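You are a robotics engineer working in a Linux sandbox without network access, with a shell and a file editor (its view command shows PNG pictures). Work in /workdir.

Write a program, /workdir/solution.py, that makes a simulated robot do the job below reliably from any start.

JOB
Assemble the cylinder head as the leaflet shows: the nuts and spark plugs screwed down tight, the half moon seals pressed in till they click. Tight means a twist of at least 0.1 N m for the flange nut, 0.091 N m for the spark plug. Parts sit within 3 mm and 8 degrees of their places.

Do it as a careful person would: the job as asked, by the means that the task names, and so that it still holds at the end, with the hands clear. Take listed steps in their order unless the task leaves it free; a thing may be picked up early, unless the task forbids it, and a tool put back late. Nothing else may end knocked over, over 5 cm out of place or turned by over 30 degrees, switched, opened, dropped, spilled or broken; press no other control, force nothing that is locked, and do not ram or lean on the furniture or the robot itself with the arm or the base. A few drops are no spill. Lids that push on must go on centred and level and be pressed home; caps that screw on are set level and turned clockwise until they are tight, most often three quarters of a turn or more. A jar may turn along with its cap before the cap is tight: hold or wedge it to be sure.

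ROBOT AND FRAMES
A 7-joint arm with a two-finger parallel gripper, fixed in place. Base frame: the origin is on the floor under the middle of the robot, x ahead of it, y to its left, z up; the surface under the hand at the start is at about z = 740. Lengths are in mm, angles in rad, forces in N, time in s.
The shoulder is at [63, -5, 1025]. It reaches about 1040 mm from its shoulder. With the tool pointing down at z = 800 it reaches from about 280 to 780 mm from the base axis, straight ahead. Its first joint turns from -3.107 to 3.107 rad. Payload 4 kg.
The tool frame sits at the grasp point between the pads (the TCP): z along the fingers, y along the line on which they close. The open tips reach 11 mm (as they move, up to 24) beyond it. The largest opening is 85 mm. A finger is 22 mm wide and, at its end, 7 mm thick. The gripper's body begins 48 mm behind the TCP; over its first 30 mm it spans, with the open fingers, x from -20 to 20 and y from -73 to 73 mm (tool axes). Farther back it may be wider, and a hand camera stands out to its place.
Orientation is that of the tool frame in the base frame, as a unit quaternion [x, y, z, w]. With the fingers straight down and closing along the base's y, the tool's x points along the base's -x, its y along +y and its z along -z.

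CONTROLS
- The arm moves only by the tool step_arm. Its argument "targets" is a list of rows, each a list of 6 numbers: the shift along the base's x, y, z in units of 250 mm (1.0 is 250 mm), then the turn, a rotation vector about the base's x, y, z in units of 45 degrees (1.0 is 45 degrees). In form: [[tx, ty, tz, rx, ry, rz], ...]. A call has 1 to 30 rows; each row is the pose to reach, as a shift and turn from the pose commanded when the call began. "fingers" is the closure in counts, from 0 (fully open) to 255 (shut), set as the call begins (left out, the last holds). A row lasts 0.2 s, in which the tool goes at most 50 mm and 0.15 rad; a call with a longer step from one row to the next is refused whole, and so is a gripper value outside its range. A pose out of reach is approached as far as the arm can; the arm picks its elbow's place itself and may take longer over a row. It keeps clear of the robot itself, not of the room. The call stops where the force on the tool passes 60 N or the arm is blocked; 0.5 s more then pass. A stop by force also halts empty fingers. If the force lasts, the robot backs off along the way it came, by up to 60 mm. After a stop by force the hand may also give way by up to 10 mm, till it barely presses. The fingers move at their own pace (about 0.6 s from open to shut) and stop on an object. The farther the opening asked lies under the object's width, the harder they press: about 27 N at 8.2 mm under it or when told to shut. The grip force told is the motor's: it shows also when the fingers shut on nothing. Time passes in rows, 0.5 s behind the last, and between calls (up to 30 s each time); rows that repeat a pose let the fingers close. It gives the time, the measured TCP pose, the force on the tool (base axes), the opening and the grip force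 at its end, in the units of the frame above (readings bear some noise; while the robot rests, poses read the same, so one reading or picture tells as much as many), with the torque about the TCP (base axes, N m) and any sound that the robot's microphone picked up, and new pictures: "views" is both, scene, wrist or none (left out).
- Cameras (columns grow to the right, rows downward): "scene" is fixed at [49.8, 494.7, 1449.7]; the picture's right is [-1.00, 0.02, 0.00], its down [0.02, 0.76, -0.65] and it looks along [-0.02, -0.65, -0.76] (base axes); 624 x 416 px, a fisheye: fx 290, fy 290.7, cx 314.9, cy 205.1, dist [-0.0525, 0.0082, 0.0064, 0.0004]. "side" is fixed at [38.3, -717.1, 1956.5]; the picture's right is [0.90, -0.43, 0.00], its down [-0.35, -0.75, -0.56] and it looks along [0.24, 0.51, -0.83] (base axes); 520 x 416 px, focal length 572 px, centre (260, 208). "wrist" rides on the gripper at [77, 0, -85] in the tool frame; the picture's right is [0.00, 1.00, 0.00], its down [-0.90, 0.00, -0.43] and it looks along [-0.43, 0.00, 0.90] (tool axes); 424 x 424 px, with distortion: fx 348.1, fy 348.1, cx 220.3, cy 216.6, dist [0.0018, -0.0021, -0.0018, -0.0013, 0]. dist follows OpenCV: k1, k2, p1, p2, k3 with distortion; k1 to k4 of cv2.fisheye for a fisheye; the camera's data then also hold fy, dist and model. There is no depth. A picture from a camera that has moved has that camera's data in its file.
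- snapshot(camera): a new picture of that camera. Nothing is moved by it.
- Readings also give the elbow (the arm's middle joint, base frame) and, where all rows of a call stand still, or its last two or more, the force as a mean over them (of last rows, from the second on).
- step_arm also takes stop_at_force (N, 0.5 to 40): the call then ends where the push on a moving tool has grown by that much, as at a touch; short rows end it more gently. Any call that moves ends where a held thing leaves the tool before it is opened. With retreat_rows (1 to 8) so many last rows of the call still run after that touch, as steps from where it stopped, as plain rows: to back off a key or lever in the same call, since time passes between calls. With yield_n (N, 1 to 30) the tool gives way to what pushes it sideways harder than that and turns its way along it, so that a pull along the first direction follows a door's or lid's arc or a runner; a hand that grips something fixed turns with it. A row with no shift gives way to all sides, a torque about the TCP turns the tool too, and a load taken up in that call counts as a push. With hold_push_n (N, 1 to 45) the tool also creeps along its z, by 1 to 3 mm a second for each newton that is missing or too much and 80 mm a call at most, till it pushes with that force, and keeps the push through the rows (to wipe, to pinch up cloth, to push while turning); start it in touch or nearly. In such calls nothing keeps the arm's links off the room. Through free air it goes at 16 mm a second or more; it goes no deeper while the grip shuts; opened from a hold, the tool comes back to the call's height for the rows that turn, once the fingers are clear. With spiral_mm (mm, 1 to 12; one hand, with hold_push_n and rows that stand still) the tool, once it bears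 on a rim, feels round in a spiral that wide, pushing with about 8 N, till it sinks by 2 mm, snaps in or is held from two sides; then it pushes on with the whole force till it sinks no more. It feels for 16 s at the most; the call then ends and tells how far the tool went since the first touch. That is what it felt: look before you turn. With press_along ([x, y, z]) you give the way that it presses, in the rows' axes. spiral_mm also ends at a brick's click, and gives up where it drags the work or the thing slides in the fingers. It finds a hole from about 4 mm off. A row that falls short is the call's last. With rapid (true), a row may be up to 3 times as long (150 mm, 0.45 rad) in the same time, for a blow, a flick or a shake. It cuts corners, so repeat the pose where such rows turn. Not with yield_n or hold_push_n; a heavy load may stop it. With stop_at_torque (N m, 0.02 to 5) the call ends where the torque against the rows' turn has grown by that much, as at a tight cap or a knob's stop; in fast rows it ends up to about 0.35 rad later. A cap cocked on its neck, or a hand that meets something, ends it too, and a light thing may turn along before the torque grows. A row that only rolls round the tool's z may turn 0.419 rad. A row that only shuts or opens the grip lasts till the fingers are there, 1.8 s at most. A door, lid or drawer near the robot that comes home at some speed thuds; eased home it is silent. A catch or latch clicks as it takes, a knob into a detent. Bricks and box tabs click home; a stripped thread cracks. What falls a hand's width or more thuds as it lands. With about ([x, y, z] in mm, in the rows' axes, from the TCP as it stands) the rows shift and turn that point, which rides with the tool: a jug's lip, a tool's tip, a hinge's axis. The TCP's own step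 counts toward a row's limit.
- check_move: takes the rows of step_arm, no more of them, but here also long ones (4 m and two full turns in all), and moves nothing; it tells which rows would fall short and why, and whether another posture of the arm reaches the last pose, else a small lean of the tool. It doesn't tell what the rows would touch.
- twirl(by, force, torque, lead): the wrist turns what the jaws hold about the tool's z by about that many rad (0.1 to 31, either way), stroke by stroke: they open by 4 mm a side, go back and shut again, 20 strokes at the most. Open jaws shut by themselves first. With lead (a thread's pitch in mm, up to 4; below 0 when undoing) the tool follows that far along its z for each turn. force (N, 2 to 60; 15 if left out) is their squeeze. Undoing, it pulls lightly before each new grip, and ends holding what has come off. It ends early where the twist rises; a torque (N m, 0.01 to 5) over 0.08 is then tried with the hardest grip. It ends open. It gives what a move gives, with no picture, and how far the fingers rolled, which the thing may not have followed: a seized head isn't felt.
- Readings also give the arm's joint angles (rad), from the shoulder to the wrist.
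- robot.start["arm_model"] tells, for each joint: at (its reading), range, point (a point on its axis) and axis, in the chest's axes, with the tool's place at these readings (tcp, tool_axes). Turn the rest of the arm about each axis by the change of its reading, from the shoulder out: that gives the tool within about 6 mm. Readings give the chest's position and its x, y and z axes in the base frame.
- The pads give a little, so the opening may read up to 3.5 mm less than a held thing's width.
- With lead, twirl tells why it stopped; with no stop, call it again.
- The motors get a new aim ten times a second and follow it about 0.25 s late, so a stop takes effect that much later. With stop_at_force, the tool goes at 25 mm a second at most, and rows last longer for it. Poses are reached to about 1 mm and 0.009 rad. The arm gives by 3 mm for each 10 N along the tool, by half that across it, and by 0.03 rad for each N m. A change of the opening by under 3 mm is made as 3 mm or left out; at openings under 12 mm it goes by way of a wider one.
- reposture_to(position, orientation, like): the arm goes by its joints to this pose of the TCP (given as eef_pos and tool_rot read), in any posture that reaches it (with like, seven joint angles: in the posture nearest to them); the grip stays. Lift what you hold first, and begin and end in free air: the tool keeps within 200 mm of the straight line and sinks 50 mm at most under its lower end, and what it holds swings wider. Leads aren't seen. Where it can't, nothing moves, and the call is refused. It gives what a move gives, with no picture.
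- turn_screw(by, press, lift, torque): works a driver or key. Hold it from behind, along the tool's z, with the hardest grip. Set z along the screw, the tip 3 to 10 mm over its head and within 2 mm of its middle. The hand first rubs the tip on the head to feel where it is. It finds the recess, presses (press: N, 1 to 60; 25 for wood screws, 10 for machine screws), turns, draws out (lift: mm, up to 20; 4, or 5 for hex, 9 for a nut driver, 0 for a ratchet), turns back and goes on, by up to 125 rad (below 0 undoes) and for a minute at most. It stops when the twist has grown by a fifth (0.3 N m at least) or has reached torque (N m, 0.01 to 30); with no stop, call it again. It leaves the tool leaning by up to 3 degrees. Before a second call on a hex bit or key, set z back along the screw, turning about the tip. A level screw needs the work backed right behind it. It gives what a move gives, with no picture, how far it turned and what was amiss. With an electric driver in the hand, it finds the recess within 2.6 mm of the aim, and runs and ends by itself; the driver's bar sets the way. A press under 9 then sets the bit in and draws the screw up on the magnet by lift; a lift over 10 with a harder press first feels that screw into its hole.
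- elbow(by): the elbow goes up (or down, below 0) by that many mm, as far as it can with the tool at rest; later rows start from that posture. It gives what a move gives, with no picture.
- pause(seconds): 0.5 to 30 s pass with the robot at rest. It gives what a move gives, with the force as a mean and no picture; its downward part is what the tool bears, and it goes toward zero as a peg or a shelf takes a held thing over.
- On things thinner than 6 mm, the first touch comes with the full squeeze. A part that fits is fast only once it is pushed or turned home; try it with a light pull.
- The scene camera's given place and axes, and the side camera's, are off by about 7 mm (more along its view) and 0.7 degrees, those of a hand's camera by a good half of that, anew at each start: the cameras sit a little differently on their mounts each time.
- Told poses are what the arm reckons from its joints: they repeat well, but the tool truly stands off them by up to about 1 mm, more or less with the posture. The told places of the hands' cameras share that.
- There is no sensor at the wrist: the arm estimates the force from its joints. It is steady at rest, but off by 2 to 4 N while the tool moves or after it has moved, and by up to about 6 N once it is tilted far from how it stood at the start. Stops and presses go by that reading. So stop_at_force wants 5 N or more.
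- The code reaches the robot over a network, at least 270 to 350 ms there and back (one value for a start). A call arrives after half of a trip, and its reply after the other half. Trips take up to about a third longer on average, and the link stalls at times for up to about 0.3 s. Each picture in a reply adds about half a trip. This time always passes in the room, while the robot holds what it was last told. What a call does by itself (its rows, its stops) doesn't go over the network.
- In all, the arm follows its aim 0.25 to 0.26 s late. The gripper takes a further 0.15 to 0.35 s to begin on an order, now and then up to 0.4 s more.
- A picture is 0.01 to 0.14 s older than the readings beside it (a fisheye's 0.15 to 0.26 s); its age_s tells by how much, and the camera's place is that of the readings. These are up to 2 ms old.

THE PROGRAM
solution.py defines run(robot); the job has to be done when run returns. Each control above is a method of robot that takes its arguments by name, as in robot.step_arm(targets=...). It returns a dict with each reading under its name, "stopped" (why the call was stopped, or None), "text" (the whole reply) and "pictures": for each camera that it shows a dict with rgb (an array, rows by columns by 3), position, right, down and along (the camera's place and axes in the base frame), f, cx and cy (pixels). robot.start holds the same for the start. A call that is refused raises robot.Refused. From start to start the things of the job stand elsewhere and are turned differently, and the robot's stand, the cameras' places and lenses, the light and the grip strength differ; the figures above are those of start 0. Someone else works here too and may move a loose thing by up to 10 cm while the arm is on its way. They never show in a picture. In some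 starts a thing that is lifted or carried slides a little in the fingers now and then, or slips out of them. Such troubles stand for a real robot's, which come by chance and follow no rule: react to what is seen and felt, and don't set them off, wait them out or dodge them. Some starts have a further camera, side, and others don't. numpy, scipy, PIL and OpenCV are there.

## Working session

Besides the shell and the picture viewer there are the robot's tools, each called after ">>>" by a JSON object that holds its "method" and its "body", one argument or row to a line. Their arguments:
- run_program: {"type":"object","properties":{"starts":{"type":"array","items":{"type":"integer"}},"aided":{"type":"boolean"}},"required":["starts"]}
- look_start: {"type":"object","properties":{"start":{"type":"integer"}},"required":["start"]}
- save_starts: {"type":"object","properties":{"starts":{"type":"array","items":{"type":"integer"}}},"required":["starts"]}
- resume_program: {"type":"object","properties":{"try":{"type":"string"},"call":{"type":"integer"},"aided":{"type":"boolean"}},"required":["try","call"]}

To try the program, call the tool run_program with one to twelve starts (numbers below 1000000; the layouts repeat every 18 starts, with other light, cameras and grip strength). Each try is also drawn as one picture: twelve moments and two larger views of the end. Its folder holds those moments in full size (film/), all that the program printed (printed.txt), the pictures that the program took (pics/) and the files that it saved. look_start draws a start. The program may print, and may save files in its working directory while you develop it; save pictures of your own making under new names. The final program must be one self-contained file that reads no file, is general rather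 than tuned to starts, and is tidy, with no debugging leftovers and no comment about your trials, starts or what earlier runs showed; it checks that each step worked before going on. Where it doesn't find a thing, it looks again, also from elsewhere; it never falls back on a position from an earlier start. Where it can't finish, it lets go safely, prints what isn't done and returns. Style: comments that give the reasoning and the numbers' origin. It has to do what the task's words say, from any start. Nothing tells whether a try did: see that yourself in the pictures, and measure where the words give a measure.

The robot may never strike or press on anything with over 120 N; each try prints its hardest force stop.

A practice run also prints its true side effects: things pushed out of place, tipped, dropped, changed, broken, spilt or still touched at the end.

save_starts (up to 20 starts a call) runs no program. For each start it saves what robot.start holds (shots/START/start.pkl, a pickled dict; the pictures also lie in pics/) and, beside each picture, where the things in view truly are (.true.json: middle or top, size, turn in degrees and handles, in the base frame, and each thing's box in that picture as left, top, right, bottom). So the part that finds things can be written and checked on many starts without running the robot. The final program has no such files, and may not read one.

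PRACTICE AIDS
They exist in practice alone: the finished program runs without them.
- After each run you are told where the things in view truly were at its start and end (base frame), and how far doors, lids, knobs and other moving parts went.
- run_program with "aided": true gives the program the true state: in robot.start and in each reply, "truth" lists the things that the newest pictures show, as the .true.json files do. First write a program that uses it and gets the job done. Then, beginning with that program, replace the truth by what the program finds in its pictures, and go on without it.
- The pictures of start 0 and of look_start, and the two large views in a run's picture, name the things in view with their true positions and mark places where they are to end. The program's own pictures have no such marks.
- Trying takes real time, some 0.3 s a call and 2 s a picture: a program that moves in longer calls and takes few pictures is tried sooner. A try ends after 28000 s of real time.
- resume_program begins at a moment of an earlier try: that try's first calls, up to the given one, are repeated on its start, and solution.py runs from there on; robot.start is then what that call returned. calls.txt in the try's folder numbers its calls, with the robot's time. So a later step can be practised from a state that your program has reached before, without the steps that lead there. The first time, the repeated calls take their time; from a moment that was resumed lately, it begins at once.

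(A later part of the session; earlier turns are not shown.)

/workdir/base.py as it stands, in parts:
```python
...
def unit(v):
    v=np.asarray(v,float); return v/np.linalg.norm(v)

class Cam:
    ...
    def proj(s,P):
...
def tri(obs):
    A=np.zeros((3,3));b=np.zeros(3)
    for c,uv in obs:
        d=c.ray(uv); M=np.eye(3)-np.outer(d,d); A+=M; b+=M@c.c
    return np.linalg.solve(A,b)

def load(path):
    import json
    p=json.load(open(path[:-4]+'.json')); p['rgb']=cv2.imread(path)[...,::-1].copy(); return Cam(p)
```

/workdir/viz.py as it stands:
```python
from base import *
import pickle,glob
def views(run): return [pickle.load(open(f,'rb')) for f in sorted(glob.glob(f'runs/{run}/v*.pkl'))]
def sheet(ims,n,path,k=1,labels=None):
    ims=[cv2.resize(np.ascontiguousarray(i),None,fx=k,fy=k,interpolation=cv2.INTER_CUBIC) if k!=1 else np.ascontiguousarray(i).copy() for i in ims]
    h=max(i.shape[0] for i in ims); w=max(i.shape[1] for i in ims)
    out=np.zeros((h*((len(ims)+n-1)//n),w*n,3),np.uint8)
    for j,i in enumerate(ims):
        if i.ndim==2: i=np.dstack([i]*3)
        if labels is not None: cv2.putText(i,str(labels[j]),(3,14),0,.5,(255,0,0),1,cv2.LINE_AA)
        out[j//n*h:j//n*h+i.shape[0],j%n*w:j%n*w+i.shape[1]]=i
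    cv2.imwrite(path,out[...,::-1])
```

View /workdir/tmp/a.png

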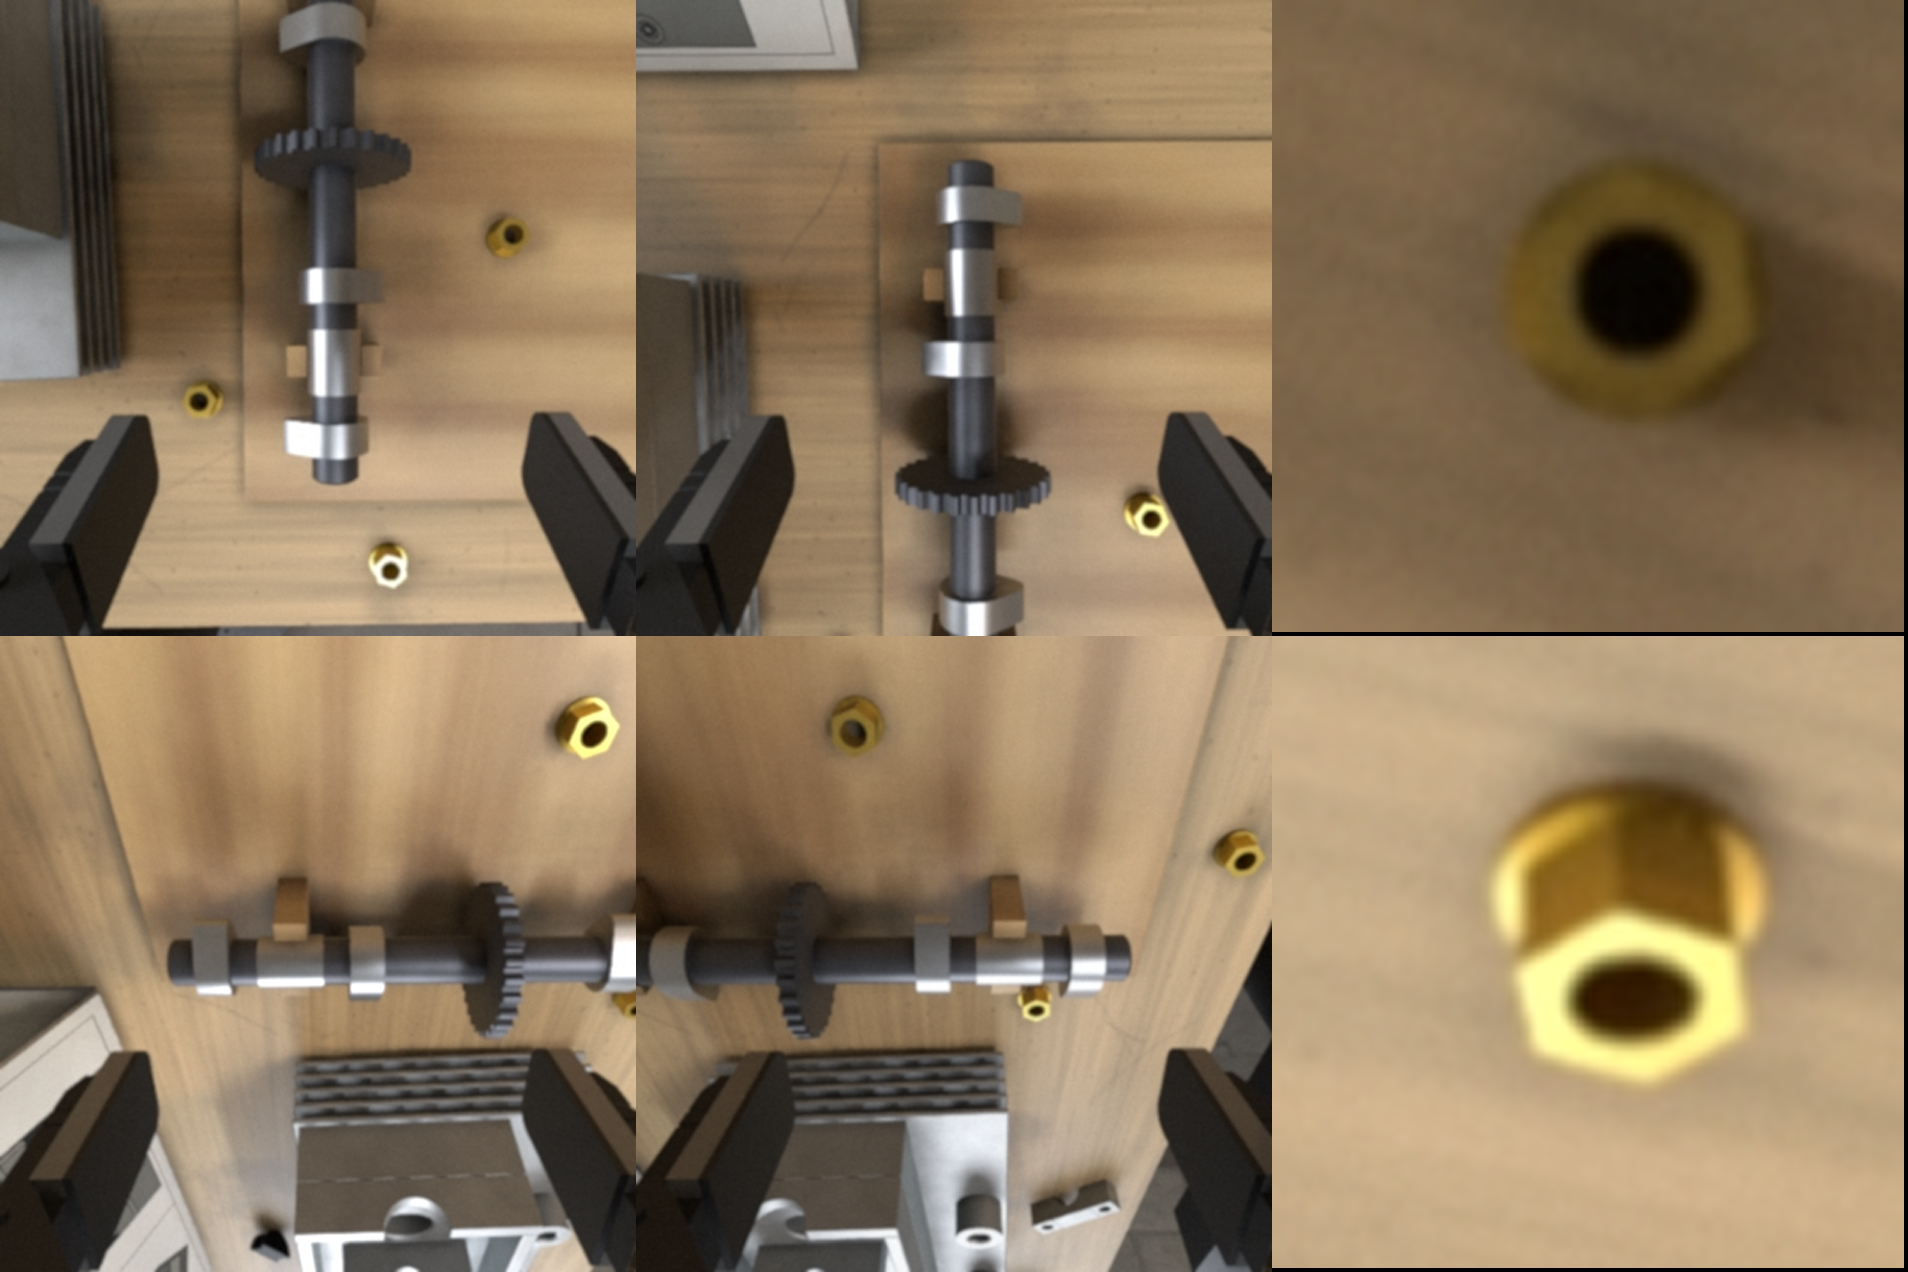

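```bash
cd /workdir; python3 - <<'E'
from viz import *
V=views('004_start9')
C=[Cam(v['pictures']['wrist']) for v in V]
def o(i,x,y): j=i-4; return (C[i],np.array([x-424*(j%4),y-424*(j//4)],float))
a=np.radians(-87.5); X=np.array([[np.cos(a),np.sin(a),0],[-np.sin(a),np.cos(a),0],[0,0,1]])
def T(n,*obs): 
    p=tri([o(*q) for q in obs]); print(n,np.round(X@(p-[443,21,740]),1))
T('rim',(4,176,33),(6,903,253),(8,253,771))
T('rim',(4,316,25),(6,880,145),(8,160,771))
T('rim',(4,299,344),(6,1252,120),(8,107,461))
T('rim',(4,202,346),(6,1238,238),(8,250,456))
T('rimin',(4,184,46),(8,246,764),(9,560,701))
T('shelf',(4,121,37),(8,290,737),(9,565,764))
T('shelf',(8,303,451),(11,1583,744),(14,1202,980))
T('boss',(4,151,150),(8,280,678),(9,690,744),(6,1017,260))
T('boss',(4,167,260),(8,283,568),(11,1456,737),(6,1127,255))
T('bore',(4,242,99),(9,625,629),(13,624,1039),(17,680,1331))if 0 else None
T('bore',(4,242,99),(9,625,629),(13,624,1039))
T('bore',(10,1000,626),(9,704,625),(13,710,1036),(8,200,677))
T('bore',(10,1132,620),(11,1429,620),(12,150,1029),(4,245,249))
T('bore',(8,186,524),(11,1510,616),(12,239,1026),(14,1046,1074))
T('stud',(9,670,581),(13,672,1056),(10,932,580),(15,1418,1035))
T('stud',(9,674,668),(13,673,1122),(10,936,670),(15,1535,1029))
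T('tower',(15,1407,983),(9,649,574),(13,654,1016))
T('slot',(10,1058,577),(8,163,633),(4,278,211))
T('slot',(10,1076,669),(8,230,630),(4,212,213))
for v in V[4:8]:
    R=Rot.from_quat(v['tool_rot']).as_matrix(); c=Cam(v['pictures']['wrist'])
    print(R.T@(c.c-v['eef_pos']), np.round(c.R@R,4).tolist(), v['pictures']['wrist']['age_s'],v['pictures']['wrist']['position'],v['pictures']['wrist']['right'])
E
```

```text
rim [-157.4  -26.9  102.8]
rim [-156.3   75.8   97.4]
rim [154.2  79.6  96.6]
rim [154.5 -28.   99. ]
rimin [-146.2  -20.7  101.1]
shelf [-157.1  -79.2   48.4]
shelf [157.  -79.2  45.2]
boss [-60.7 -62.6  64.7]
boss [ 59.8 -61.9  65.1]
bore [-103.6   24.    72.1]
bore [-47.7  24.3  74.7]
bore [46.  24.1 71.9]
bore [103.3  23.6  71.6]
stud [-74.7  48.7 123.3]
stud [-74.1  -1.1 123.4]
tower [-80.8  56.7  87.4]
slot [-0.2 56.3 74.8]
slot [ 3.2 -9.3 72.8]
[ 77.53937822   0.15957888 -84.48082244] [[-0.0018, 1.0, 0.0024], [-0.9024, -0.0006, -0.4309], [-0.4309, -0.003, 0.9024]] 0.028 [ 442.5  163.7 1127.5] [ 1.     -0.0046  0.0032]
[ 77.25939302  -0.69345977 -84.42248103] [[-0.0003, 1.0, 0.0007], [-0.9024, 0.0, -0.4308], [-0.4308, -0.0008, 0.9024]] 0.039 [ 543.3  122.4 1127.1] [ 0.7059 -0.7083 -0.0052]
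[ 76.96086243  -0.82316806 -84.60719856] [[-0.0011, 1.0, -0.0004], [-0.9023, -0.0011, -0.4312], [-0.4312, -0.0001, 0.9023]] 0.039 [ 585.2   21.2 1126.9] [-0.003  -1.     -0.0016]
[ 76.31130953  -0.17286964 -84.35907867] [[-0.0016, 1.0, 0.0012], [-0.9021, -0.0009, -0.4316], [-0.4316, -0.0018, 0.9021]] 0.049 [ 542.8  -79.  1127.4] [-0.7086 -0.7056 -0.002 ]
```

```bash
cd /workdir; python3 - <<'E'
from viz import *
np.set_printoptions(precision=2,suppress=True,linewidth=200)
V=views('004_start9')[:26]
Ms=[];ts=[]
for v in V:
    c=Cam(v['pictures']['wrist']); Ms.append(c.R@v['cR']); ts.append(v['cR'].T@(c.c-v['cp']))
M=Rot.from_matrix(Ms).mean().as_matrix(); t=np.mean(ts,0); print(M*100,t)
for v in V:
    c=Cam(v['pictures']['wrist']); R=c.R.T@M; p=c.c-R@t
    Rq=Rot.from_quat(v['tool_rot']).as_matrix()
    print(v['tag'],'cam-cmd',p-v['cp'],1e3*Rot.from_matrix(R@v['cR'].T).as_rotvec(),' eef-cmd',v['eef_pos']-v['cp'],1e3*Rot.from_matrix(Rq@v['cR'].T).as_rotvec(),v['ft_force'])
E
```

```text
[[ -0.17 100.    -0.02]
 [-90.28  -0.16 -43.  ]
 [-43.    -0.06  90.28]] [ 76.62  -0.35 -84.63]
grip cam-cmd [-1.35  1.05 -0.61] [1.54 2.92 0.65]  eef-cmd [-1.   0.5 -0.1] [0.   2.83 0.  ] [1.7, -2.3, 1.1]
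grip cam-cmd [-0.04  0.66 -0.21] [-3.61  0.24  1.12]  eef-cmd [-0.1  0.1  0.3] [-6. -2.  0.] [1.5, -2.2, 2.6]
grip cam-cmd [0.   0.6  0.06] [-3.37 -0.21  0.81]  eef-cmd [-0.1  0.1  0.5] [-6. -2.  0.] [1.5, -1.9, 2.5]
grip cam-cmd [0.08 0.6  0.06] [ 1.42 -2.08 -3.26]  eef-cmd [-0.3 -0.4  0.3] [-0.   -2.83 -2.83] [1.8, -0.6, 1.9]
head cam-cmd [-0.11  0.97 -0.03] [ 1.82 -3.05 -2.89]  eef-cmd [-0.4   0.14  0.04] [ 2.83 -5.66 -2.83] [3.1, 0.8, 0.2]
head cam-cmd [-0.16  1.07 -0.19] [2.88 4.63 0.07]  eef-cmd [-0.35  0.45 -0.06] [ 2.93  3.38 -1.36] [2.4, -0.2, 1.9]
head cam-cmd [-0.13  0.1  -0.08] [ 1.78  5.34 -1.31]  eef-cmd [-0.36 -0.3  -0.16] [ 2.  4. -2.] [1.9, 0.9, -1.0]
head cam-cmd [-0.62  0.22  0.  ] [ 1.45 -1.58 -0.37]  eef-cmd [-0.25 -0.05  0.14] [-0.77 -1.85 -0.49] [1.3, 0.5, 2.7]
head cam-cmd [-0.82  1.21  0.55] [-0.88  3.41 -0.3 ]  eef-cmd [-0.3   0.26  0.54] [-1.41  1.41 -1.41] [5.0, -0.9, 0.9]
headtop cam-cmd [-0.25  1.15  0.37] [-0.29 -1.06  2.05]  eef-cmd [-0.29  0.6   0.69] [-0.43 -1.22  1.95] [3.5, -1.4, 3.1]
headtop cam-cmd [-0.22  0.38  0.26] [ 1.   -1.36 -0.76]  eef-cmd [-0.09 -0.    0.49] [ 2.39 -3.17 -1.52] [0.8, 0.7, 0.2]
headtop cam-cmd [-0.48  0.7   0.08] [ 0.7  -0.76  0.64]  eef-cmd [-0.39  0.4   0.29] [-0.   -1.22  0.  ] [2.0, -2.0, 0.6]
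headobl cam-cmd [-0.04  0.6   0.31] [-1.39  3.59 -3.52]  eef-cmd [-0.11  0.2   0.48] [-2.77  1.06 -5.69] [2.3, 0.2, 0.9]
headobl cam-cmd [-0.54  0.99 -0.27] [ 1.66 -4.5   4.84]  eef-cmd [-0.51  0.7  -0.12] [ 0.52 -7.14  3.97] [1.4, -0.8, 0.1]
headend cam-cmd [-1.03  0.51 -0.24] [2.31 0.61 1.47]  eef-cmd [-0.4  -0.05 -0.05] [0.77 0.   0.  ] [1.9, -1.1, -0.5]
headend cam-cmd [-0.45  0.89 -0.08] [-0.1   1.33  0.22]  eef-cmd [0.3  0.25 0.15] [-0.87  1.64 -1.15] [1.8, -2.2, 1.6]
headend cam-cmd [-0.04  1.31 -0.26] [1.8  3.32 0.82]  eef-cmd [-0.4   0.55  0.25] [ 2.26  2.54 -1.88] [0.3, -1.7, 2.9]
headend cam-cmd [-0.18  0.9  -0.04] [3.63 2.45 2.98]  eef-cmd [-0.5  -0.05  0.25] [ 3.65 -1.15  1.64] [2.3, -1.1, 3.9]
headside cam-cmd [-0.43  1.69 -0.44] [-2.32  0.86 -3.92]  eef-cmd [-0.63  0.38  0.11] [-3.46 -0.6  -4.02] [2.2, -2.1, 4.1]
headside cam-cmd [-1.    2.33 -0.13] [0.8  4.33 0.79]  eef-cmd [-1.03  1.08  0.41] [ 1.15  2.5  -1.  ] [1.9, -1.6, 2.1]
cam cam-cmd [-0.28 -0.17 -0.36] [ 2.1   0.89 -1.66]  eef-cmd [-0.61 -0.3  -0.31] [ 0.87  0.73 -3.91] [0.4, -0.3, 2.7]
cam cam-cmd [0.03 0.7  0.23] [1.5  0.74 0.44]  eef-cmd [-0.01  0.3   0.49] [ 2.39  0.73 -1.52] [1.8, -0.4, 1.7]
cam cam-cmd [-1.18  1.08 -0.64] [1.   4.04 1.79]  eef-cmd [-0.5   0.31 -0.32] [-0.81  2.8   0.37] [1.9, -1.5, 0.1]
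cam cam-cmd [-0.94  1.37  0.04] [0.76 3.27 1.92]  eef-cmd [-0.3   0.71  0.18] [-0.81  2.8   0.37] [2.0, -1.2, 0.8]
nut cam-cmd [-0.47  0.82  0.2 ] [4.13 1.23 0.21]  eef-cmd [-0.62  0.12  0.39] [ 3.27 -1.31 -0.33] [2.4, -0.1, 0.7]
nut cam-cmd [-0.21  0.77 -0.19] [ 0.22  3.93 -0.44]  eef-cmd [-0.36  0.17 -0.04] [-0.38  1.86 -2.12] [3.0, 0.4, 1.7]
```

```bash
cd /workdir; python3 - <<'E'
from viz import *
from scipy.optimize import least_squares
np.set_printoptions(precision=2,suppress=True,linewidth=200)
V=views('004_start9')
C=[Cam(v['pictures']['wrist']) for v in V]
s0=pickle.load(open('shots/9/start.pkl','rb'))
am=s0['arm_model']
def fk(q):
    R=np.eye(3);t=np.zeros(3)
    for a,p,d in zip(am['axis'],am['point'],np.array(q)-am['at']):
        r=Rot.from_rotvec(unit(a)*d).as_matrix(); t=t+R@(p-r@p); R=R@r
    return R@am['tcp']+t+s0['chest position'],R@np.array(am['tool_axes']).T
M0=np.array([[0,1,0],[-.9026,0,-.4305],[-.4305,0,.9026]])
def res(x):
    out=[]
    for v,c in zip(V,C):
        R=c.R.T@Rot.from_rotvec(x[:3]).as_matrix()@M0; p=c.c-R@x[3:6]
        Rq=Rot.from_quat(v['tool_rot']).as_matrix()
        out.append(np.r_[p-v['eef_pos']-x[6:9],100*(Rot.from_matrix(R@Rq.T).as_rotvec()-x[9:12])])
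    return np.ravel(out)
r=least_squares(res,np.zeros(12)); print(r.x[:3]*1e3,r.x[3:9],r.x[9:]*1e3); print(r.fun.reshape(-1,6).std(0)); print(r.fun.reshape(-1,6)[:12])
for v in V[:26:3]:
    p,R=fk(v['joint angles']); print(p-v['eef_pos'],1e3*Rot.from_matrix(R@Rot.from_quat(v['tool_rot']).as_matrix().T).as_rotvec(),v['chest position'],v['chest axes'][0])
print(am)
E
```

```text
[ 0.02  0.42 -0.36] [ 76.81   0.05 -84.54  -0.1    0.82  -0.2 ] [ 0.65  0.95 -0.  ]
[0.12 0.12 0.18 0.09 0.1  0.1 ]
[[ 0.21 -0.12 -0.26  0.03 -0.05 -0.06]
 [ 0.02  0.2  -0.26  0.14  0.07 -0.01]
 [ 0.06  0.14 -0.19  0.16  0.03 -0.04]
 [ 0.02  0.04  0.01  0.13 -0.06 -0.17]
 [-0.07 -0.13  0.18 -0.11  0.13 -0.13]
 [-0.14  0.02  0.12 -0.06 -0.04  0.02]
 [ 0.19  0.04  0.33 -0.13 -0.02 -0.05]
 [-0.05 -0.12  0.11  0.09 -0.08 -0.11]
 [ 0.05  0.27  0.25 -0.07  0.14 -0.01]
 [-0.01  0.19 -0.13 -0.03 -0.14 -0.12]
 [-0.17  0.03 -0.04 -0.19  0.03 -0.05]
 [-0.14 -0.05 -0.02  0.02 -0.11 -0.06]]
[-0.28 -0.66 -0.45] [-0.62  0.56 -0.53] [-0.1, -0.1, 1024.8] [1.0, 0.0, 0.0]
[ 0.02 -0.39 -0.25] [ 0.95  0.69 -1.73] [-0.1, -0.1, 1024.8] [1.0, 0.0, 0.0]
[-0.04 -0.63 -0.17] [-0.73  0.21 -2.6 ] [-0.1, -0.1, 1024.8] [1.0, 0.0, 0.0]
[ 0.14 -0.03  0.11] [-0.05 -1.82 -0.9 ] [-0.1, -0.1, 1024.8] [1.0, 0.0, 0.0]
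[ 0.1  -0.68  0.33] [-0.79 -0.36 -0.9 ] [-0.1, -0.1, 1024.8] [1.0, 0.0, 0.0]
[ 0.03 -0.21  0.07] [-0.94 -1.14  0.25] [-0.1, -0.1, 1024.8] [1.0, 0.0, 0.0]
[-0.1   0.2  -0.42] [ 2.33  0.67 -0.85] [-0.1, -0.1, 1024.8] [1.0, 0.0, 0.0]
[-0.99 -0.34 -0.84] [ 0.12  0.21 -0.71] [-0.1, -0.1, 1024.8] [1.0, 0.0, 0.0]
[-0.51 -0.06 -0.43] [ 2.21  1.58 -1.92] [-0.1, -0.1, 1024.8] [1.0, 0.0, 0.0]
{'at': [-0.08011, 0.22829, 0.40928, 1.53414, -0.0925, 1.39731, -2.64487], 'range': [[-3.05433, 3.05433], [-2.19911, 2.19911], [-3.05433, 3.05433], [0.03491, 2.53073], [-3.05433, 3.05433], [-2.04204, 2.04204], [-3.05433, 3.05433]], 'point': [[60.0, 0.0, -128.4], [59.6, -5.4, 0.0], [106.5, -15.5, 204.9], [156.9, -13.7, 409.3], [340.5, -105.7, 372.9], [432.3, -155.2, 354.7], [432.6, -155.0, 187.2]], 'axis': [[0.0, 0.0, 1.0], [0.0801, 0.9968, 0.0], [-0.2256, 0.0181, -0.9741], [0.4598, 0.8834, -0.0901], [-0.8666, 0.4685, 0.1717], [0.4757, 0.8796, 0.0009], [-0.0012, -0.0004, 1.0]], 'slides': [False, False, False, False, False, False, False], 'tcp': [432.8, -154.9, 45.2], 'tool_axes': [[-1.0, -0.0009, -0.0012], [-0.0009, 1.0, 0.0004], [0.0012, 0.0004, -1.0]]}
```

```bash
cd /workdir; cat > fitlib.py <<'E'
from viz import *
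from scipy.optimize import least_squares
from scipy.ndimage import map_coordinates
np.set_printoptions(precision=2,suppress=True,linewidth=200)
M0=np.array([[0,1,0],[-.9026,0,-.4305],[-.4305,0,.9026]]); T0=np.array([76.8,0,-84.55])
def rv(v): return Rot.from_rotvec(v).as_matrix()
def line(a,b,n,m=.08):
    a=np.array(a,float);b=np.array(b,float); t=np.linspace(m,1-m,n)[:,None]; return np.c_[a+(b-a)*t,np.tile(unit(b-a),(n,1))]
def arc(c,r,n,u=(1,0,0),v=(0,1,0),a0=0,a1=2*np.pi):
    t=a0+(a1-a0)*(np.arange(n)+.5)[:,None]/n;u=np.array(u,float);v=np.array(v,float)
    return np.c_[np.array(c)+r*(np.cos(t)*u+np.sin(t)*v),-np.sin(t)*u+np.cos(t)*v]
def hidden(P,c,boxes,e=.5):
    d=c-P; d[np.abs(d)<1e-9]=1e-9; h=np.zeros(len(P),bool)
    for lo,hi in boxes:
        a=(np.array(lo)+e-P)/d;b=(np.array(hi)-e-P)/d
        t0=np.minimum(a,b).max(1);t1=np.maximum(a,b).min(1); h|=(t1>np.maximum(t0,0))&(t0<1)
    return h
def mounted(c,x):
    import copy
    k=copy.copy(c); k.R=rv(x[3:6])@c.R; k.c=c.c+c.R.T@(M0@x[:3]); return k
def fingers_mask():
    m=np.zeros((424,424),np.uint8)
    cv2.fillPoly(m,[np.array([[0,335],[60,272],[105,270],[112,330],[75,424],[0,424]]),np.array([[424,335],[385,270],[345,270],[342,330],[380,424],[424,424]])],1)
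    return m>0
FM=fingers_mask()
def search(img,uv,n,w):
    s=np.arange(-w-1,w+1.01,.5); t=np.c_[-n[:,1],n[:,0]]
    pr=0
    for k in (-1,0,1):
        q=(uv[:,None]+k*t[:,None]+s[None,:,None]*n[:,None]).astype(np.float32)
        pr=pr+cv2.remap(img,q[...,0],q[...,1],cv2.INTER_CUBIC,borderMode=cv2.BORDER_REPLICATE)/3
    g=np.linalg.norm(pr[:,2:]-pr[:,:-2],axis=2); s=s[1:-1]
    pk=(g[:,1:-1]>=g[:,2:])&(g[:,1:-1]>g[:,:-2])
    sc=np.where(pk,np.sqrt(g[:,1:-1])*np.exp(-.5*(s[1:-1]/(w*.7))**2),0); i=sc.argmax(1)+1; r=np.arange(len(uv))
    a,b,c=g[r,i-1],g[r,i],g[r,i+1]
    return s[i]+.25*(a-c)/np.minimum(a-2*b+c,-1e-6),np.where(sc.max(1)>0,b,0)
def bundle(C,model,P0,free,pose0,mount0=np.zeros(6),ws=(10,7,5,3,3,2,2,2),fitmount=True,perview=0,mask=True,posefree=(0,1,2,3,4,5),thr=8):
    """model(P,eye)->(edges Nx6, boxes)"""
    imgs=[cv2.GaussianBlur(c.rgb.astype(np.float32),(0,0),.6) for c in C]
    x0=np.r_[pose0,mount0,[P0[k] for k in free],np.zeros(6*len(C) if perview else 0)]; x=x0.copy(); nf=len(free)
    def un(x):
        P=dict(P0); P.update(zip(free,x[12:12+nf])); R=rv([0,0,x[5]])@rv([0,x[4],0])@rv([x[3],0,0])
        K=[mounted(c,x[6:12]+(x[12+nf+6*i:18+nf+6*i] if perview else 0)) for i,c in enumerate(C)]
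        return P,R,x[:3],K
    sig=np.r_[[ (50 if i<3 else 1) if i in posefree else (1e-3 if i<3 else 1e-6) for i in range(6)],np.array([5,5,5,.01,.01,.01])*(1 if fitmount else 1e-4),[3]*nf,np.tile([.25,.25,.25,.001,.001,.001],len(C))*perview if perview else []]
    for it,w in enumerate(ws):
        P,R,t,K=un(x); obs=[]
        for k,img in zip(K,imgs):
            eye=R.T@(k.c-t); E,B=model(P,eye); X=E[:,:3]@R.T+t; uv=k.proj(X); d=k.proj(X+E[:,3:]@R.T*.5)-uv
            ok=~hidden(E[:,:3],eye,B)&(uv>5).all(1)&(uv<419).all(1)&((X-k.c)@k.R[2]>30)&(np.linalg.norm(d,axis=1)>.15*.5)
            if mask: ok[ok]&=~FM[uv[ok,1].astype(int),uv[ok,0].astype(int)]
            i=np.flatnonzero(ok); n=np.c_[-d[i,1],d[i,0]]; n/=np.linalg.norm(n,axis=1,keepdims=True)
            if len(i)==0: obs.append((i,uv[i],n,np.zeros(0))); continue
            s,g=search(img,uv[i],n,w); m=g>thr
            obs.append((i[m],(uv[i]+s[:,None]*n)[m],n[m],np.minimum(g[m]/25,1)))
        def res(x,raw=False):
            P,R,t,K=un(x); out=[]
            for k,(i,q,n,g) in zip(K,obs):
                E,_=model(P,R.T@(k.c-t)); out.append(((k.proj(E[i,:3]@R.T+t)-q)*n).sum(1)*(1 if raw else np.sqrt(g)))
            if raw: return out
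            r=np.concatenate(out); f=max(w/5,.4); r=np.sign(r)*f*np.sqrt(np.log1p((r/f)**2))
            return np.r_[r/.5,(x-x0)/sig*np.where((np.arange(len(x))>=12)&(it<2),30,1)]
        x=least_squares(res,x,x_scale=sig,max_nfev=4).x
    r=res(x,True); print('med',np.array([np.median(abs(a)) if len(a) else 0 for a in r]))
    P,R,t,K=un(x); return x,P,R,t,K
def overlay(k,model,P,R,t,z=2,crop=None):
    eye=R.T@(k.c-t); E,B=model(P,eye); E=E[~hidden(E[:,:3],eye,B)]; uv=k.proj(E[:,:3]@R.T+t); im=k.rgb
    if crop:
        c=np.clip(k.proj(t).astype(int),crop,424-crop); im=im[c[1]-crop:c[1]+crop,c[0]-crop:c[0]+crop]; uv=uv-(c-crop)
    im=cv2.resize(im,None,fx=z,fy=z,interpolation=cv2.INTER_CUBIC)
    for u in uv:
        if np.abs(u).max()<1e3: cv2.circle(im,tuple(np.round(((u+.5)*z-.5)*16).astype(int)),14,(255,0,0),-1,cv2.LINE_AA,4)
    return im
def sil(a,b,r,eye,n):
    a=np.array(a,float);b=np.array(b,float);ax=unit(b-a); e=eye-a; e=e-ax*(e@ax); d=np.linalg.norm(e); e/=d; s=np.cross(ax,e); c=min(r/d,.99)
    return np.vstack([line(a+o,b+o,n,.15) for o in (r*(c*e+k*np.sqrt(1-c*c)*s) for k in (-1,1))])
E
cat > fithead.py <<'E'
from fitlib import *
P0=dict(L=158,W=80,zs=46,yc=24,ox=156,oy=53,ix=147,iy=45,zr=100,zf=72,bx=60,by=-62,bz=65,bR=14,br=6,t1=47,t2=103,tr=15,tx=75,th=9,ty=34,tz=88,sr=10,sy=25,sz=124,str=4,gx=5,gy=33,nr=15)
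def head(P,eye):
    g=type('P',(),P); E=[];B=[]; y=g.yc
    E+=[line([-g.L,-g.W,g.zs],[g.L,-g.W,g.zs],40)]
    B+=[([-g.L,-g.W,0],[g.L,g.W,g.zs]),([-g.ox,y-g.oy,0],[g.ox,y+g.oy,g.zf])]
    for s in (-1,1):
        E+=[line([s*g.L,-g.W,g.zs],[s*g.L,y-g.oy,g.zs],8)]
        for a,b in ((g.ox,g.oy),(g.ix,g.iy)):
            E+=[line([-a,y+s*b,g.zr],[a,y+s*b,g.zr],40,.02)]+[line([s*a,y+k*g.nr,g.zr],[s*a,y+k*b,g.zr],6) for k in (-1,1)]
            E+=[arc([s*a,y,g.zr],g.nr,8,(0,1,0),(0,0,-1),0,np.pi)]
        B+=[([-g.ox,y+min(s*g.iy,s*g.oy),0],[g.ox,y+max(s*g.iy,s*g.oy),g.zr])]
        x0,x1=sorted([s*g.ix,s*g.ox]); B+=[([x0,y-g.oy,0],[x1,y+g.oy,g.zr-g.nr]),([x0,y-g.oy,0],[x1,y-g.nr,g.zr]),([x0,y+g.nr,0],[x1,y+g.oy,g.zr])]
        E+=[arc([s*g.bx,g.by,g.bz],g.bR,20),arc([s*g.bx,g.by,g.bz],g.br,14),arc([s*g.t1,y,g.zf],g.tr,24),arc([s*g.t2,y,g.zf],g.tr,24)]
        E+=[line([s*g.gx,y-g.gy,g.zf],[s*g.gx,y+g.gy,g.zf],12),line([-g.gx,y+s*g.gy,g.zf],[g.gx,y+s*g.gy,g.zf],3,.25)]
        x=s*g.tx; B+=[([x-g.th,y-g.ty,0],[x+g.th,y+g.ty,g.tz-g.sr])]
        for k in (-1,1):
            E+=[line([x+j*g.th,y+k*g.sr,g.tz],[x+j*g.th,y+k*g.ty,g.tz],5) for j in (-1,1)]+[line([x-g.th,y+k*b,g.tz],[x+g.th,y+k*b,g.tz],4,.15) for b in (g.sr,g.ty)]
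            E+=[arc([x+k*g.th,y,g.tz],g.sr,6,(0,1,0),(0,0,-1),0,np.pi)]
            y0,y1=sorted([y+k*g.sr,y+k*g.ty]); B+=[([x-g.th,y0,0],[x+g.th,y1,g.tz]),([x-3,y+k*g.sy-3,0],[x+3,y+k*g.sy+3,g.sz])]
            E+=[arc([x,y+k*g.sy,g.sz],g.str,10),sil([x,y+k*g.sy,g.tz],[x,y+k*g.sy,g.sz],g.str,eye,6)]
    return np.vstack(E),B
if __name__=='__main__':
    V=views('004_start9'); C=[Cam(v['pictures']['wrist']) for v in V[4:20]]
    free=[k for k in P0 if k not in('W','zr')]
    x,P,R,t,K=bundle(C,head,P0,free,[443,21,740,0,0,np.radians(-87.5)])
    print(x[:3],np.degrees(x[3:6]),x[6:9],1e3*x[9:12]); print({k:round(float(v),2) for k,v in P.items()})
    pickle.dump((x,P),open('tmp/head9.pkl','wb'))
    sheet([overlay(K[i],head,P,R,t) for i in (5,8,11,15)],2,'tmp/a.png')
E
time python3 fithead.py
```

```text
med [0.29 0.3  0.34 0.32 0.38 0.28 0.34 0.38 0.4  0.36 0.38 0.39 0.37 0.41 0.34 0.51]
[442.81  22.2  738.34] [ -0.05   0.01 -87.47] [-0.87 -2.83 -0.42] [-0.93 -6.44 -5.02]
{'L': 158.13, 'W': 80.0, 'zs': 46.34, 'yc': 23.82, 'ox': 155.21, 'oy': 52.69, 'ix': 146.94, 'iy': 46.24, 'zr': 100.0, 'zf': 75.1, 'bx': 60.03, 'by': -62.22, 'bz': 67.45, 'bR': 14.12, 'br': 6.23, 't1': 46.86, 't2': 103.29, 'tr': 14.55, 'tx': 74.9, 'th': 9.34, 'ty': 34.58, 'tz': 95.04, 'sr': 10.34, 'sy': 24.99, 'sz': 126.77, 'str': 3.57, 'gx': 4.11, 'gy': 31.71, 'nr': 14.16}
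real	0m51.002s
user	0m53.307s
sys	0m0.320s
```

View /workdir/tmp/a.png

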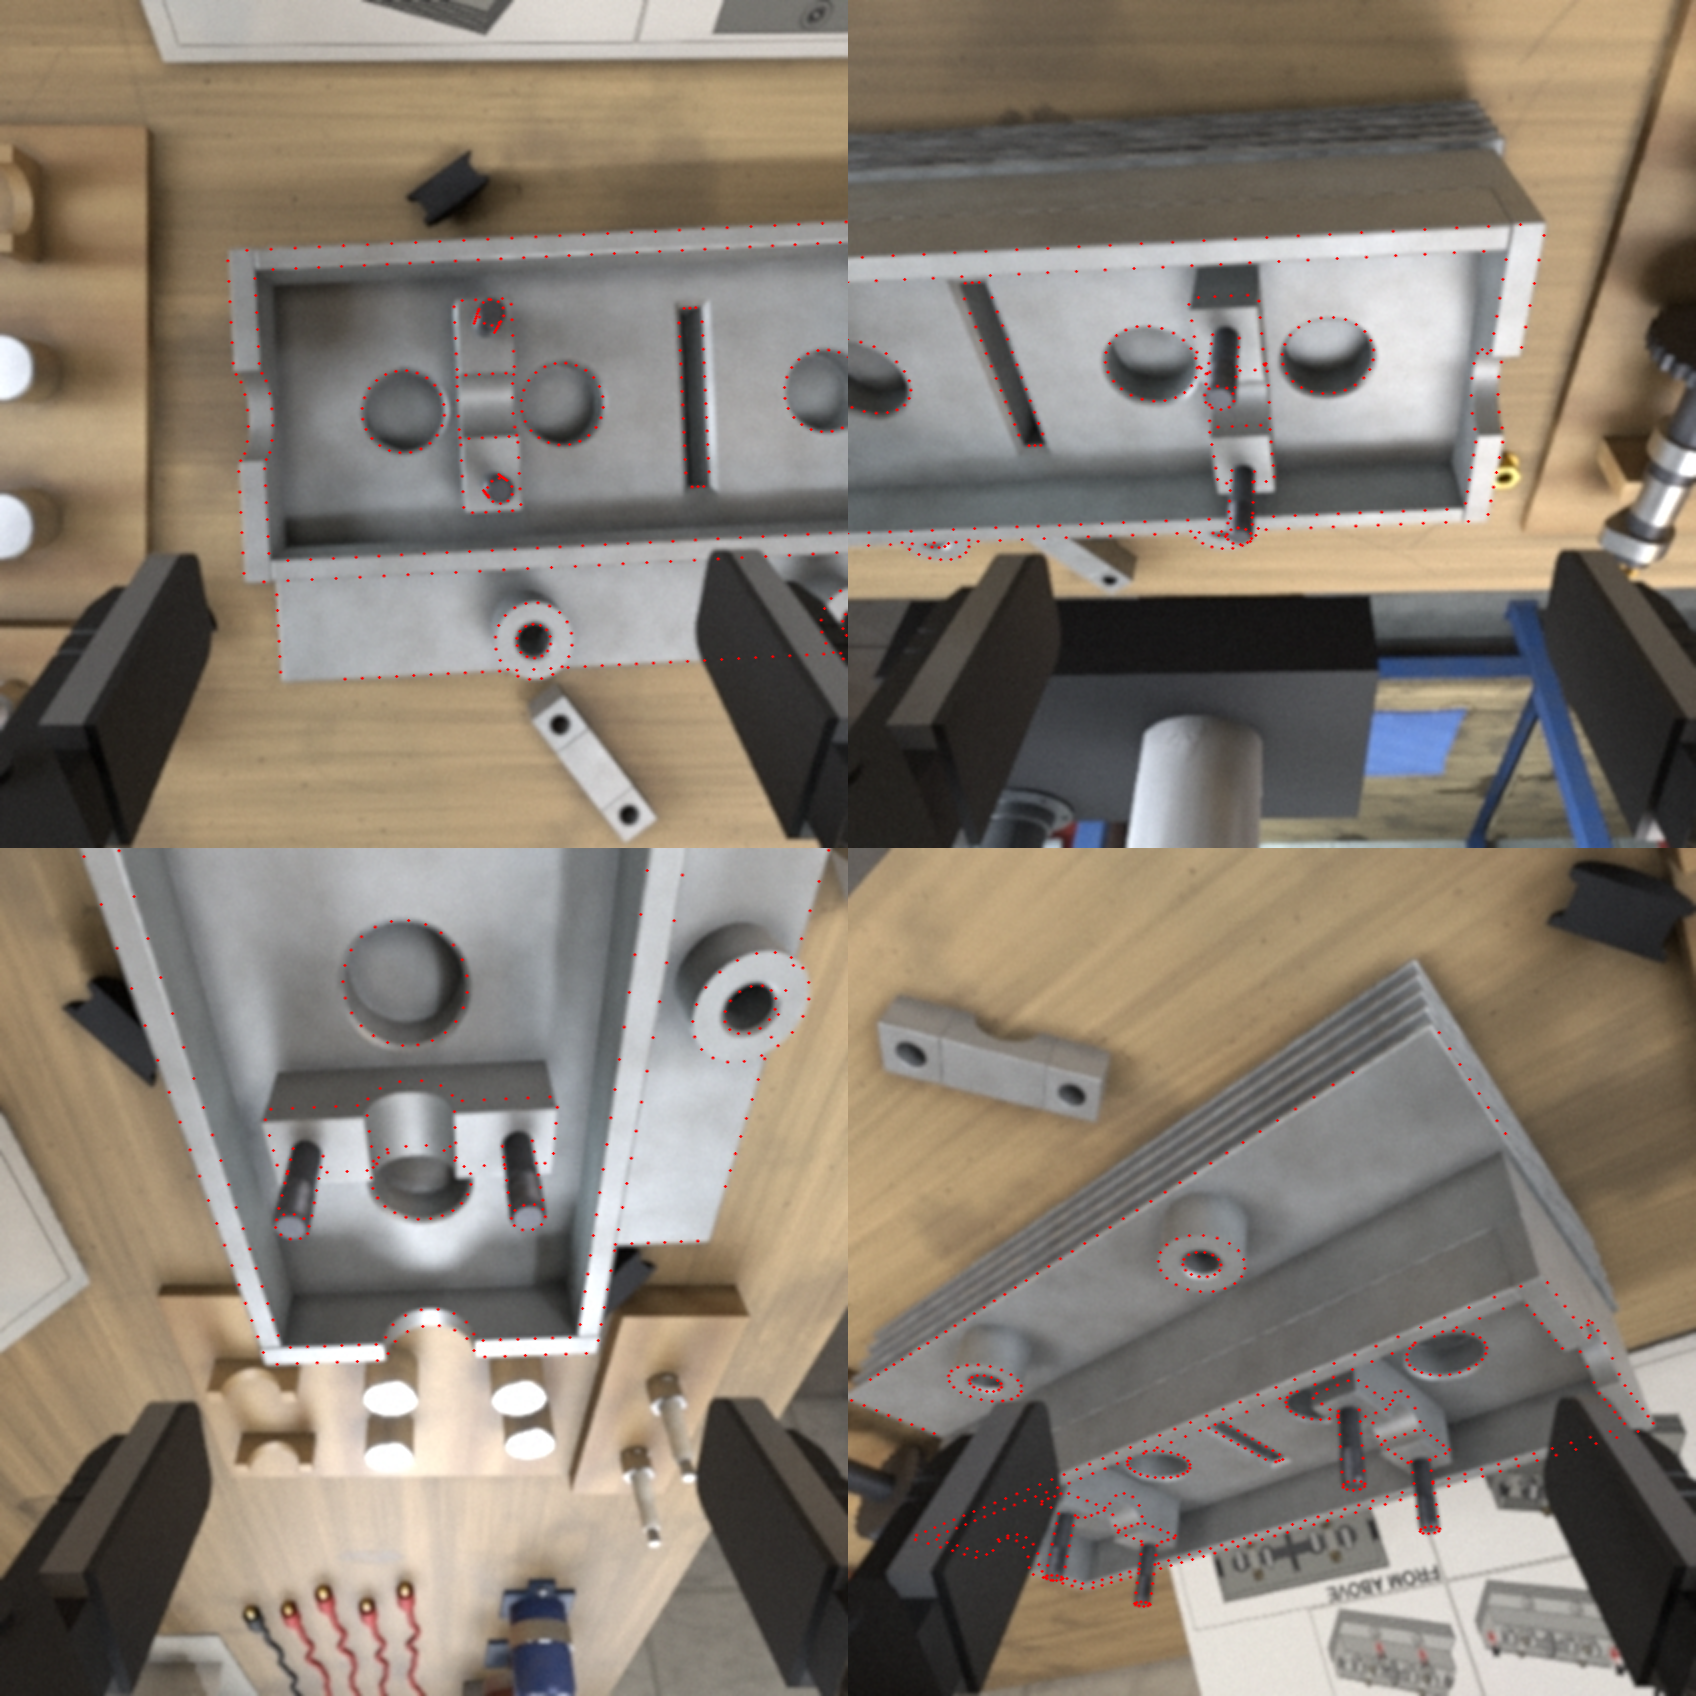

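```bash
cd /workdir; python3 - <<'E'
from fithead import *
V=views('004_start9'); C=[Cam(v['pictures']['wrist']) for v in V[4:20]]
x,P=pickle.load(open('tmp/head9.pkl','rb'))
for k in ('zs','zr','zf','bz','tz','sz'): P[k]-=1.3
P['tz']=96.5; P['iy']=46; P['oy']=52
free=[k for k in P0 if k not in('W','sz')]; P['sz']=125.5
x[2]+=1.3
x,P,R,t,K=bundle(C,head,P,free,x[:6],x[6:12],ws=(4,4,3,2,2,2),perview=2)
print(x[:3],np.degrees(x[3:6]),x[6:9],1e3*x[9:12]); print({k:round(float(v),2) for k,v in P.items()})
print(x[12+len(free):].reshape(-1,6)*[1,1,1,1e3,1e3,1e3])
pickle.dump((x,P),open('tmp/head9b.pkl','wb'))
E
```

```text
med [0.26 0.23 0.24 0.24 0.22 0.25 0.28 0.27 0.37 0.24 0.32 0.3  0.31 0.36 0.34 0.43]
[443.15  22.23 739.17] [ -0.01   0.05 -87.45] [-1.18 -2.94 -0.02] [-1.86 -6.91 -4.74]
{'L': 157.87, 'W': 80.0, 'zs': 45.68, 'yc': 23.54, 'ox': 155.09, 'oy': 52.68, 'ix': 146.81, 'iy': 46.19, 'zr': 98.78, 'zf': 73.93, 'bx': 59.98, 'by': -62.38, 'bz': 66.33, 'bR': 14.11, 'br': 6.15, 't1': 46.85, 't2': 103.24, 'tr': 14.53, 'tx': 74.92, 'th': 9.09, 'ty': 33.99, 'tz': 98.99, 'sr': 10.3, 'sy': 24.97, 'sz': 125.5, 'str': 3.65, 'gx': 4.04, 'gy': 31.71, 'nr': 14.22}
[[-0.25 -0.04  0.06  0.17 -0.4  -0.74]
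 [-0.24  0.32 -0.05 -0.67  0.79 -0.75]
 [-0.33  0.01  0.39 -0.3   0.38  0.23]
 [-0.16 -0.07 -0.16 -0.21  0.28  0.29]
 [-0.06  0.23 -0.2  -1.42  1.19  0.77]
 [ 0.02 -0.03 -0.01  0.95 -0.26  0.67]
 [ 0.05 -0.17  0.03  0.63 -0.04  0.31]
 [ 0.32 -0.35 -0.21  0.65 -0.89  0.74]
 [ 0.23 -0.07  0.04 -0.23 -0.21  0.68]
 [ 0.27 -0.11  0.2   0.45 -0.2  -0.27]
 [ 0.47  0.25  0.06  0.49  0.66 -0.39]
 [-0.04  0.1   0.16 -0.69 -0.26 -0.16]
 [ 0.24 -0.16 -0.02  1.31 -0.25 -0.45]
 [ 0.05  0.08 -0.02 -1.48  0.56 -0.37]
 [-0.27 -0.05  0.06 -0.16 -1.12 -0.57]
 [-0.31  0.05 -0.31  0.49 -0.25  0.04]]
```

```bash
cd /workdir; python3 - <<'E'
from fitlib import *
V=views('004_start9')
out=[]
for i,ax in ((1,0),(0,1),(3,1)):
    v=V[i]; c=Cam(v['pictures']['scene']); k=3.
    u,w=np.meshgrid(np.arange(-110,110,1/k*1.3),np.arange(-220,50,1/k*1.3))
    P=np.zeros(u.shape+(3,)); P[...,ax]=u; P[...,2]=w
    q=c.proj(P@v['cR'].T+v['cp']).astype(np.float32); im=cv2.remap(c.rgb,q[...,0],q[...,1],cv2.INTER_CUBIC)
    im=(255*(im/255)**.6).astype(np.uint8)
    for g in range(-100,101,20): x=int((g+110)*k/1.3); cv2.line(im,(x,0),(x,999),(255,0,0) if g else (0,255,0),1); cv2.putText(im,str(g),(x,12),0,.4,(0,0,255))
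    for g in range(-200,41,20): x=int((g+220)*k/1.3); cv2.line(im,(0,x),(999,x),(255,0,0) if g else (0,255,0),1); cv2.putText(im,str(g),(0,x),0,.4,(0,0,255))
    out.append(im); print(v['grip_width'],v['cR'].T@(c.c-v['cp']))
sheet(out,3,'tmp/a.png')
sheet([cv2.imread(f'shots/{s}/pics/000_side.png')[...,::-1] for s in (2,8,11,15,16,6)],3,'tmp/b.png')
E
```

```text
85.2 [ -28.1 -244.4 -240.3]
85.2 [-244.4   28.1 -240.3]
28.5 [ 244.4  -28.1 -240.3]
```

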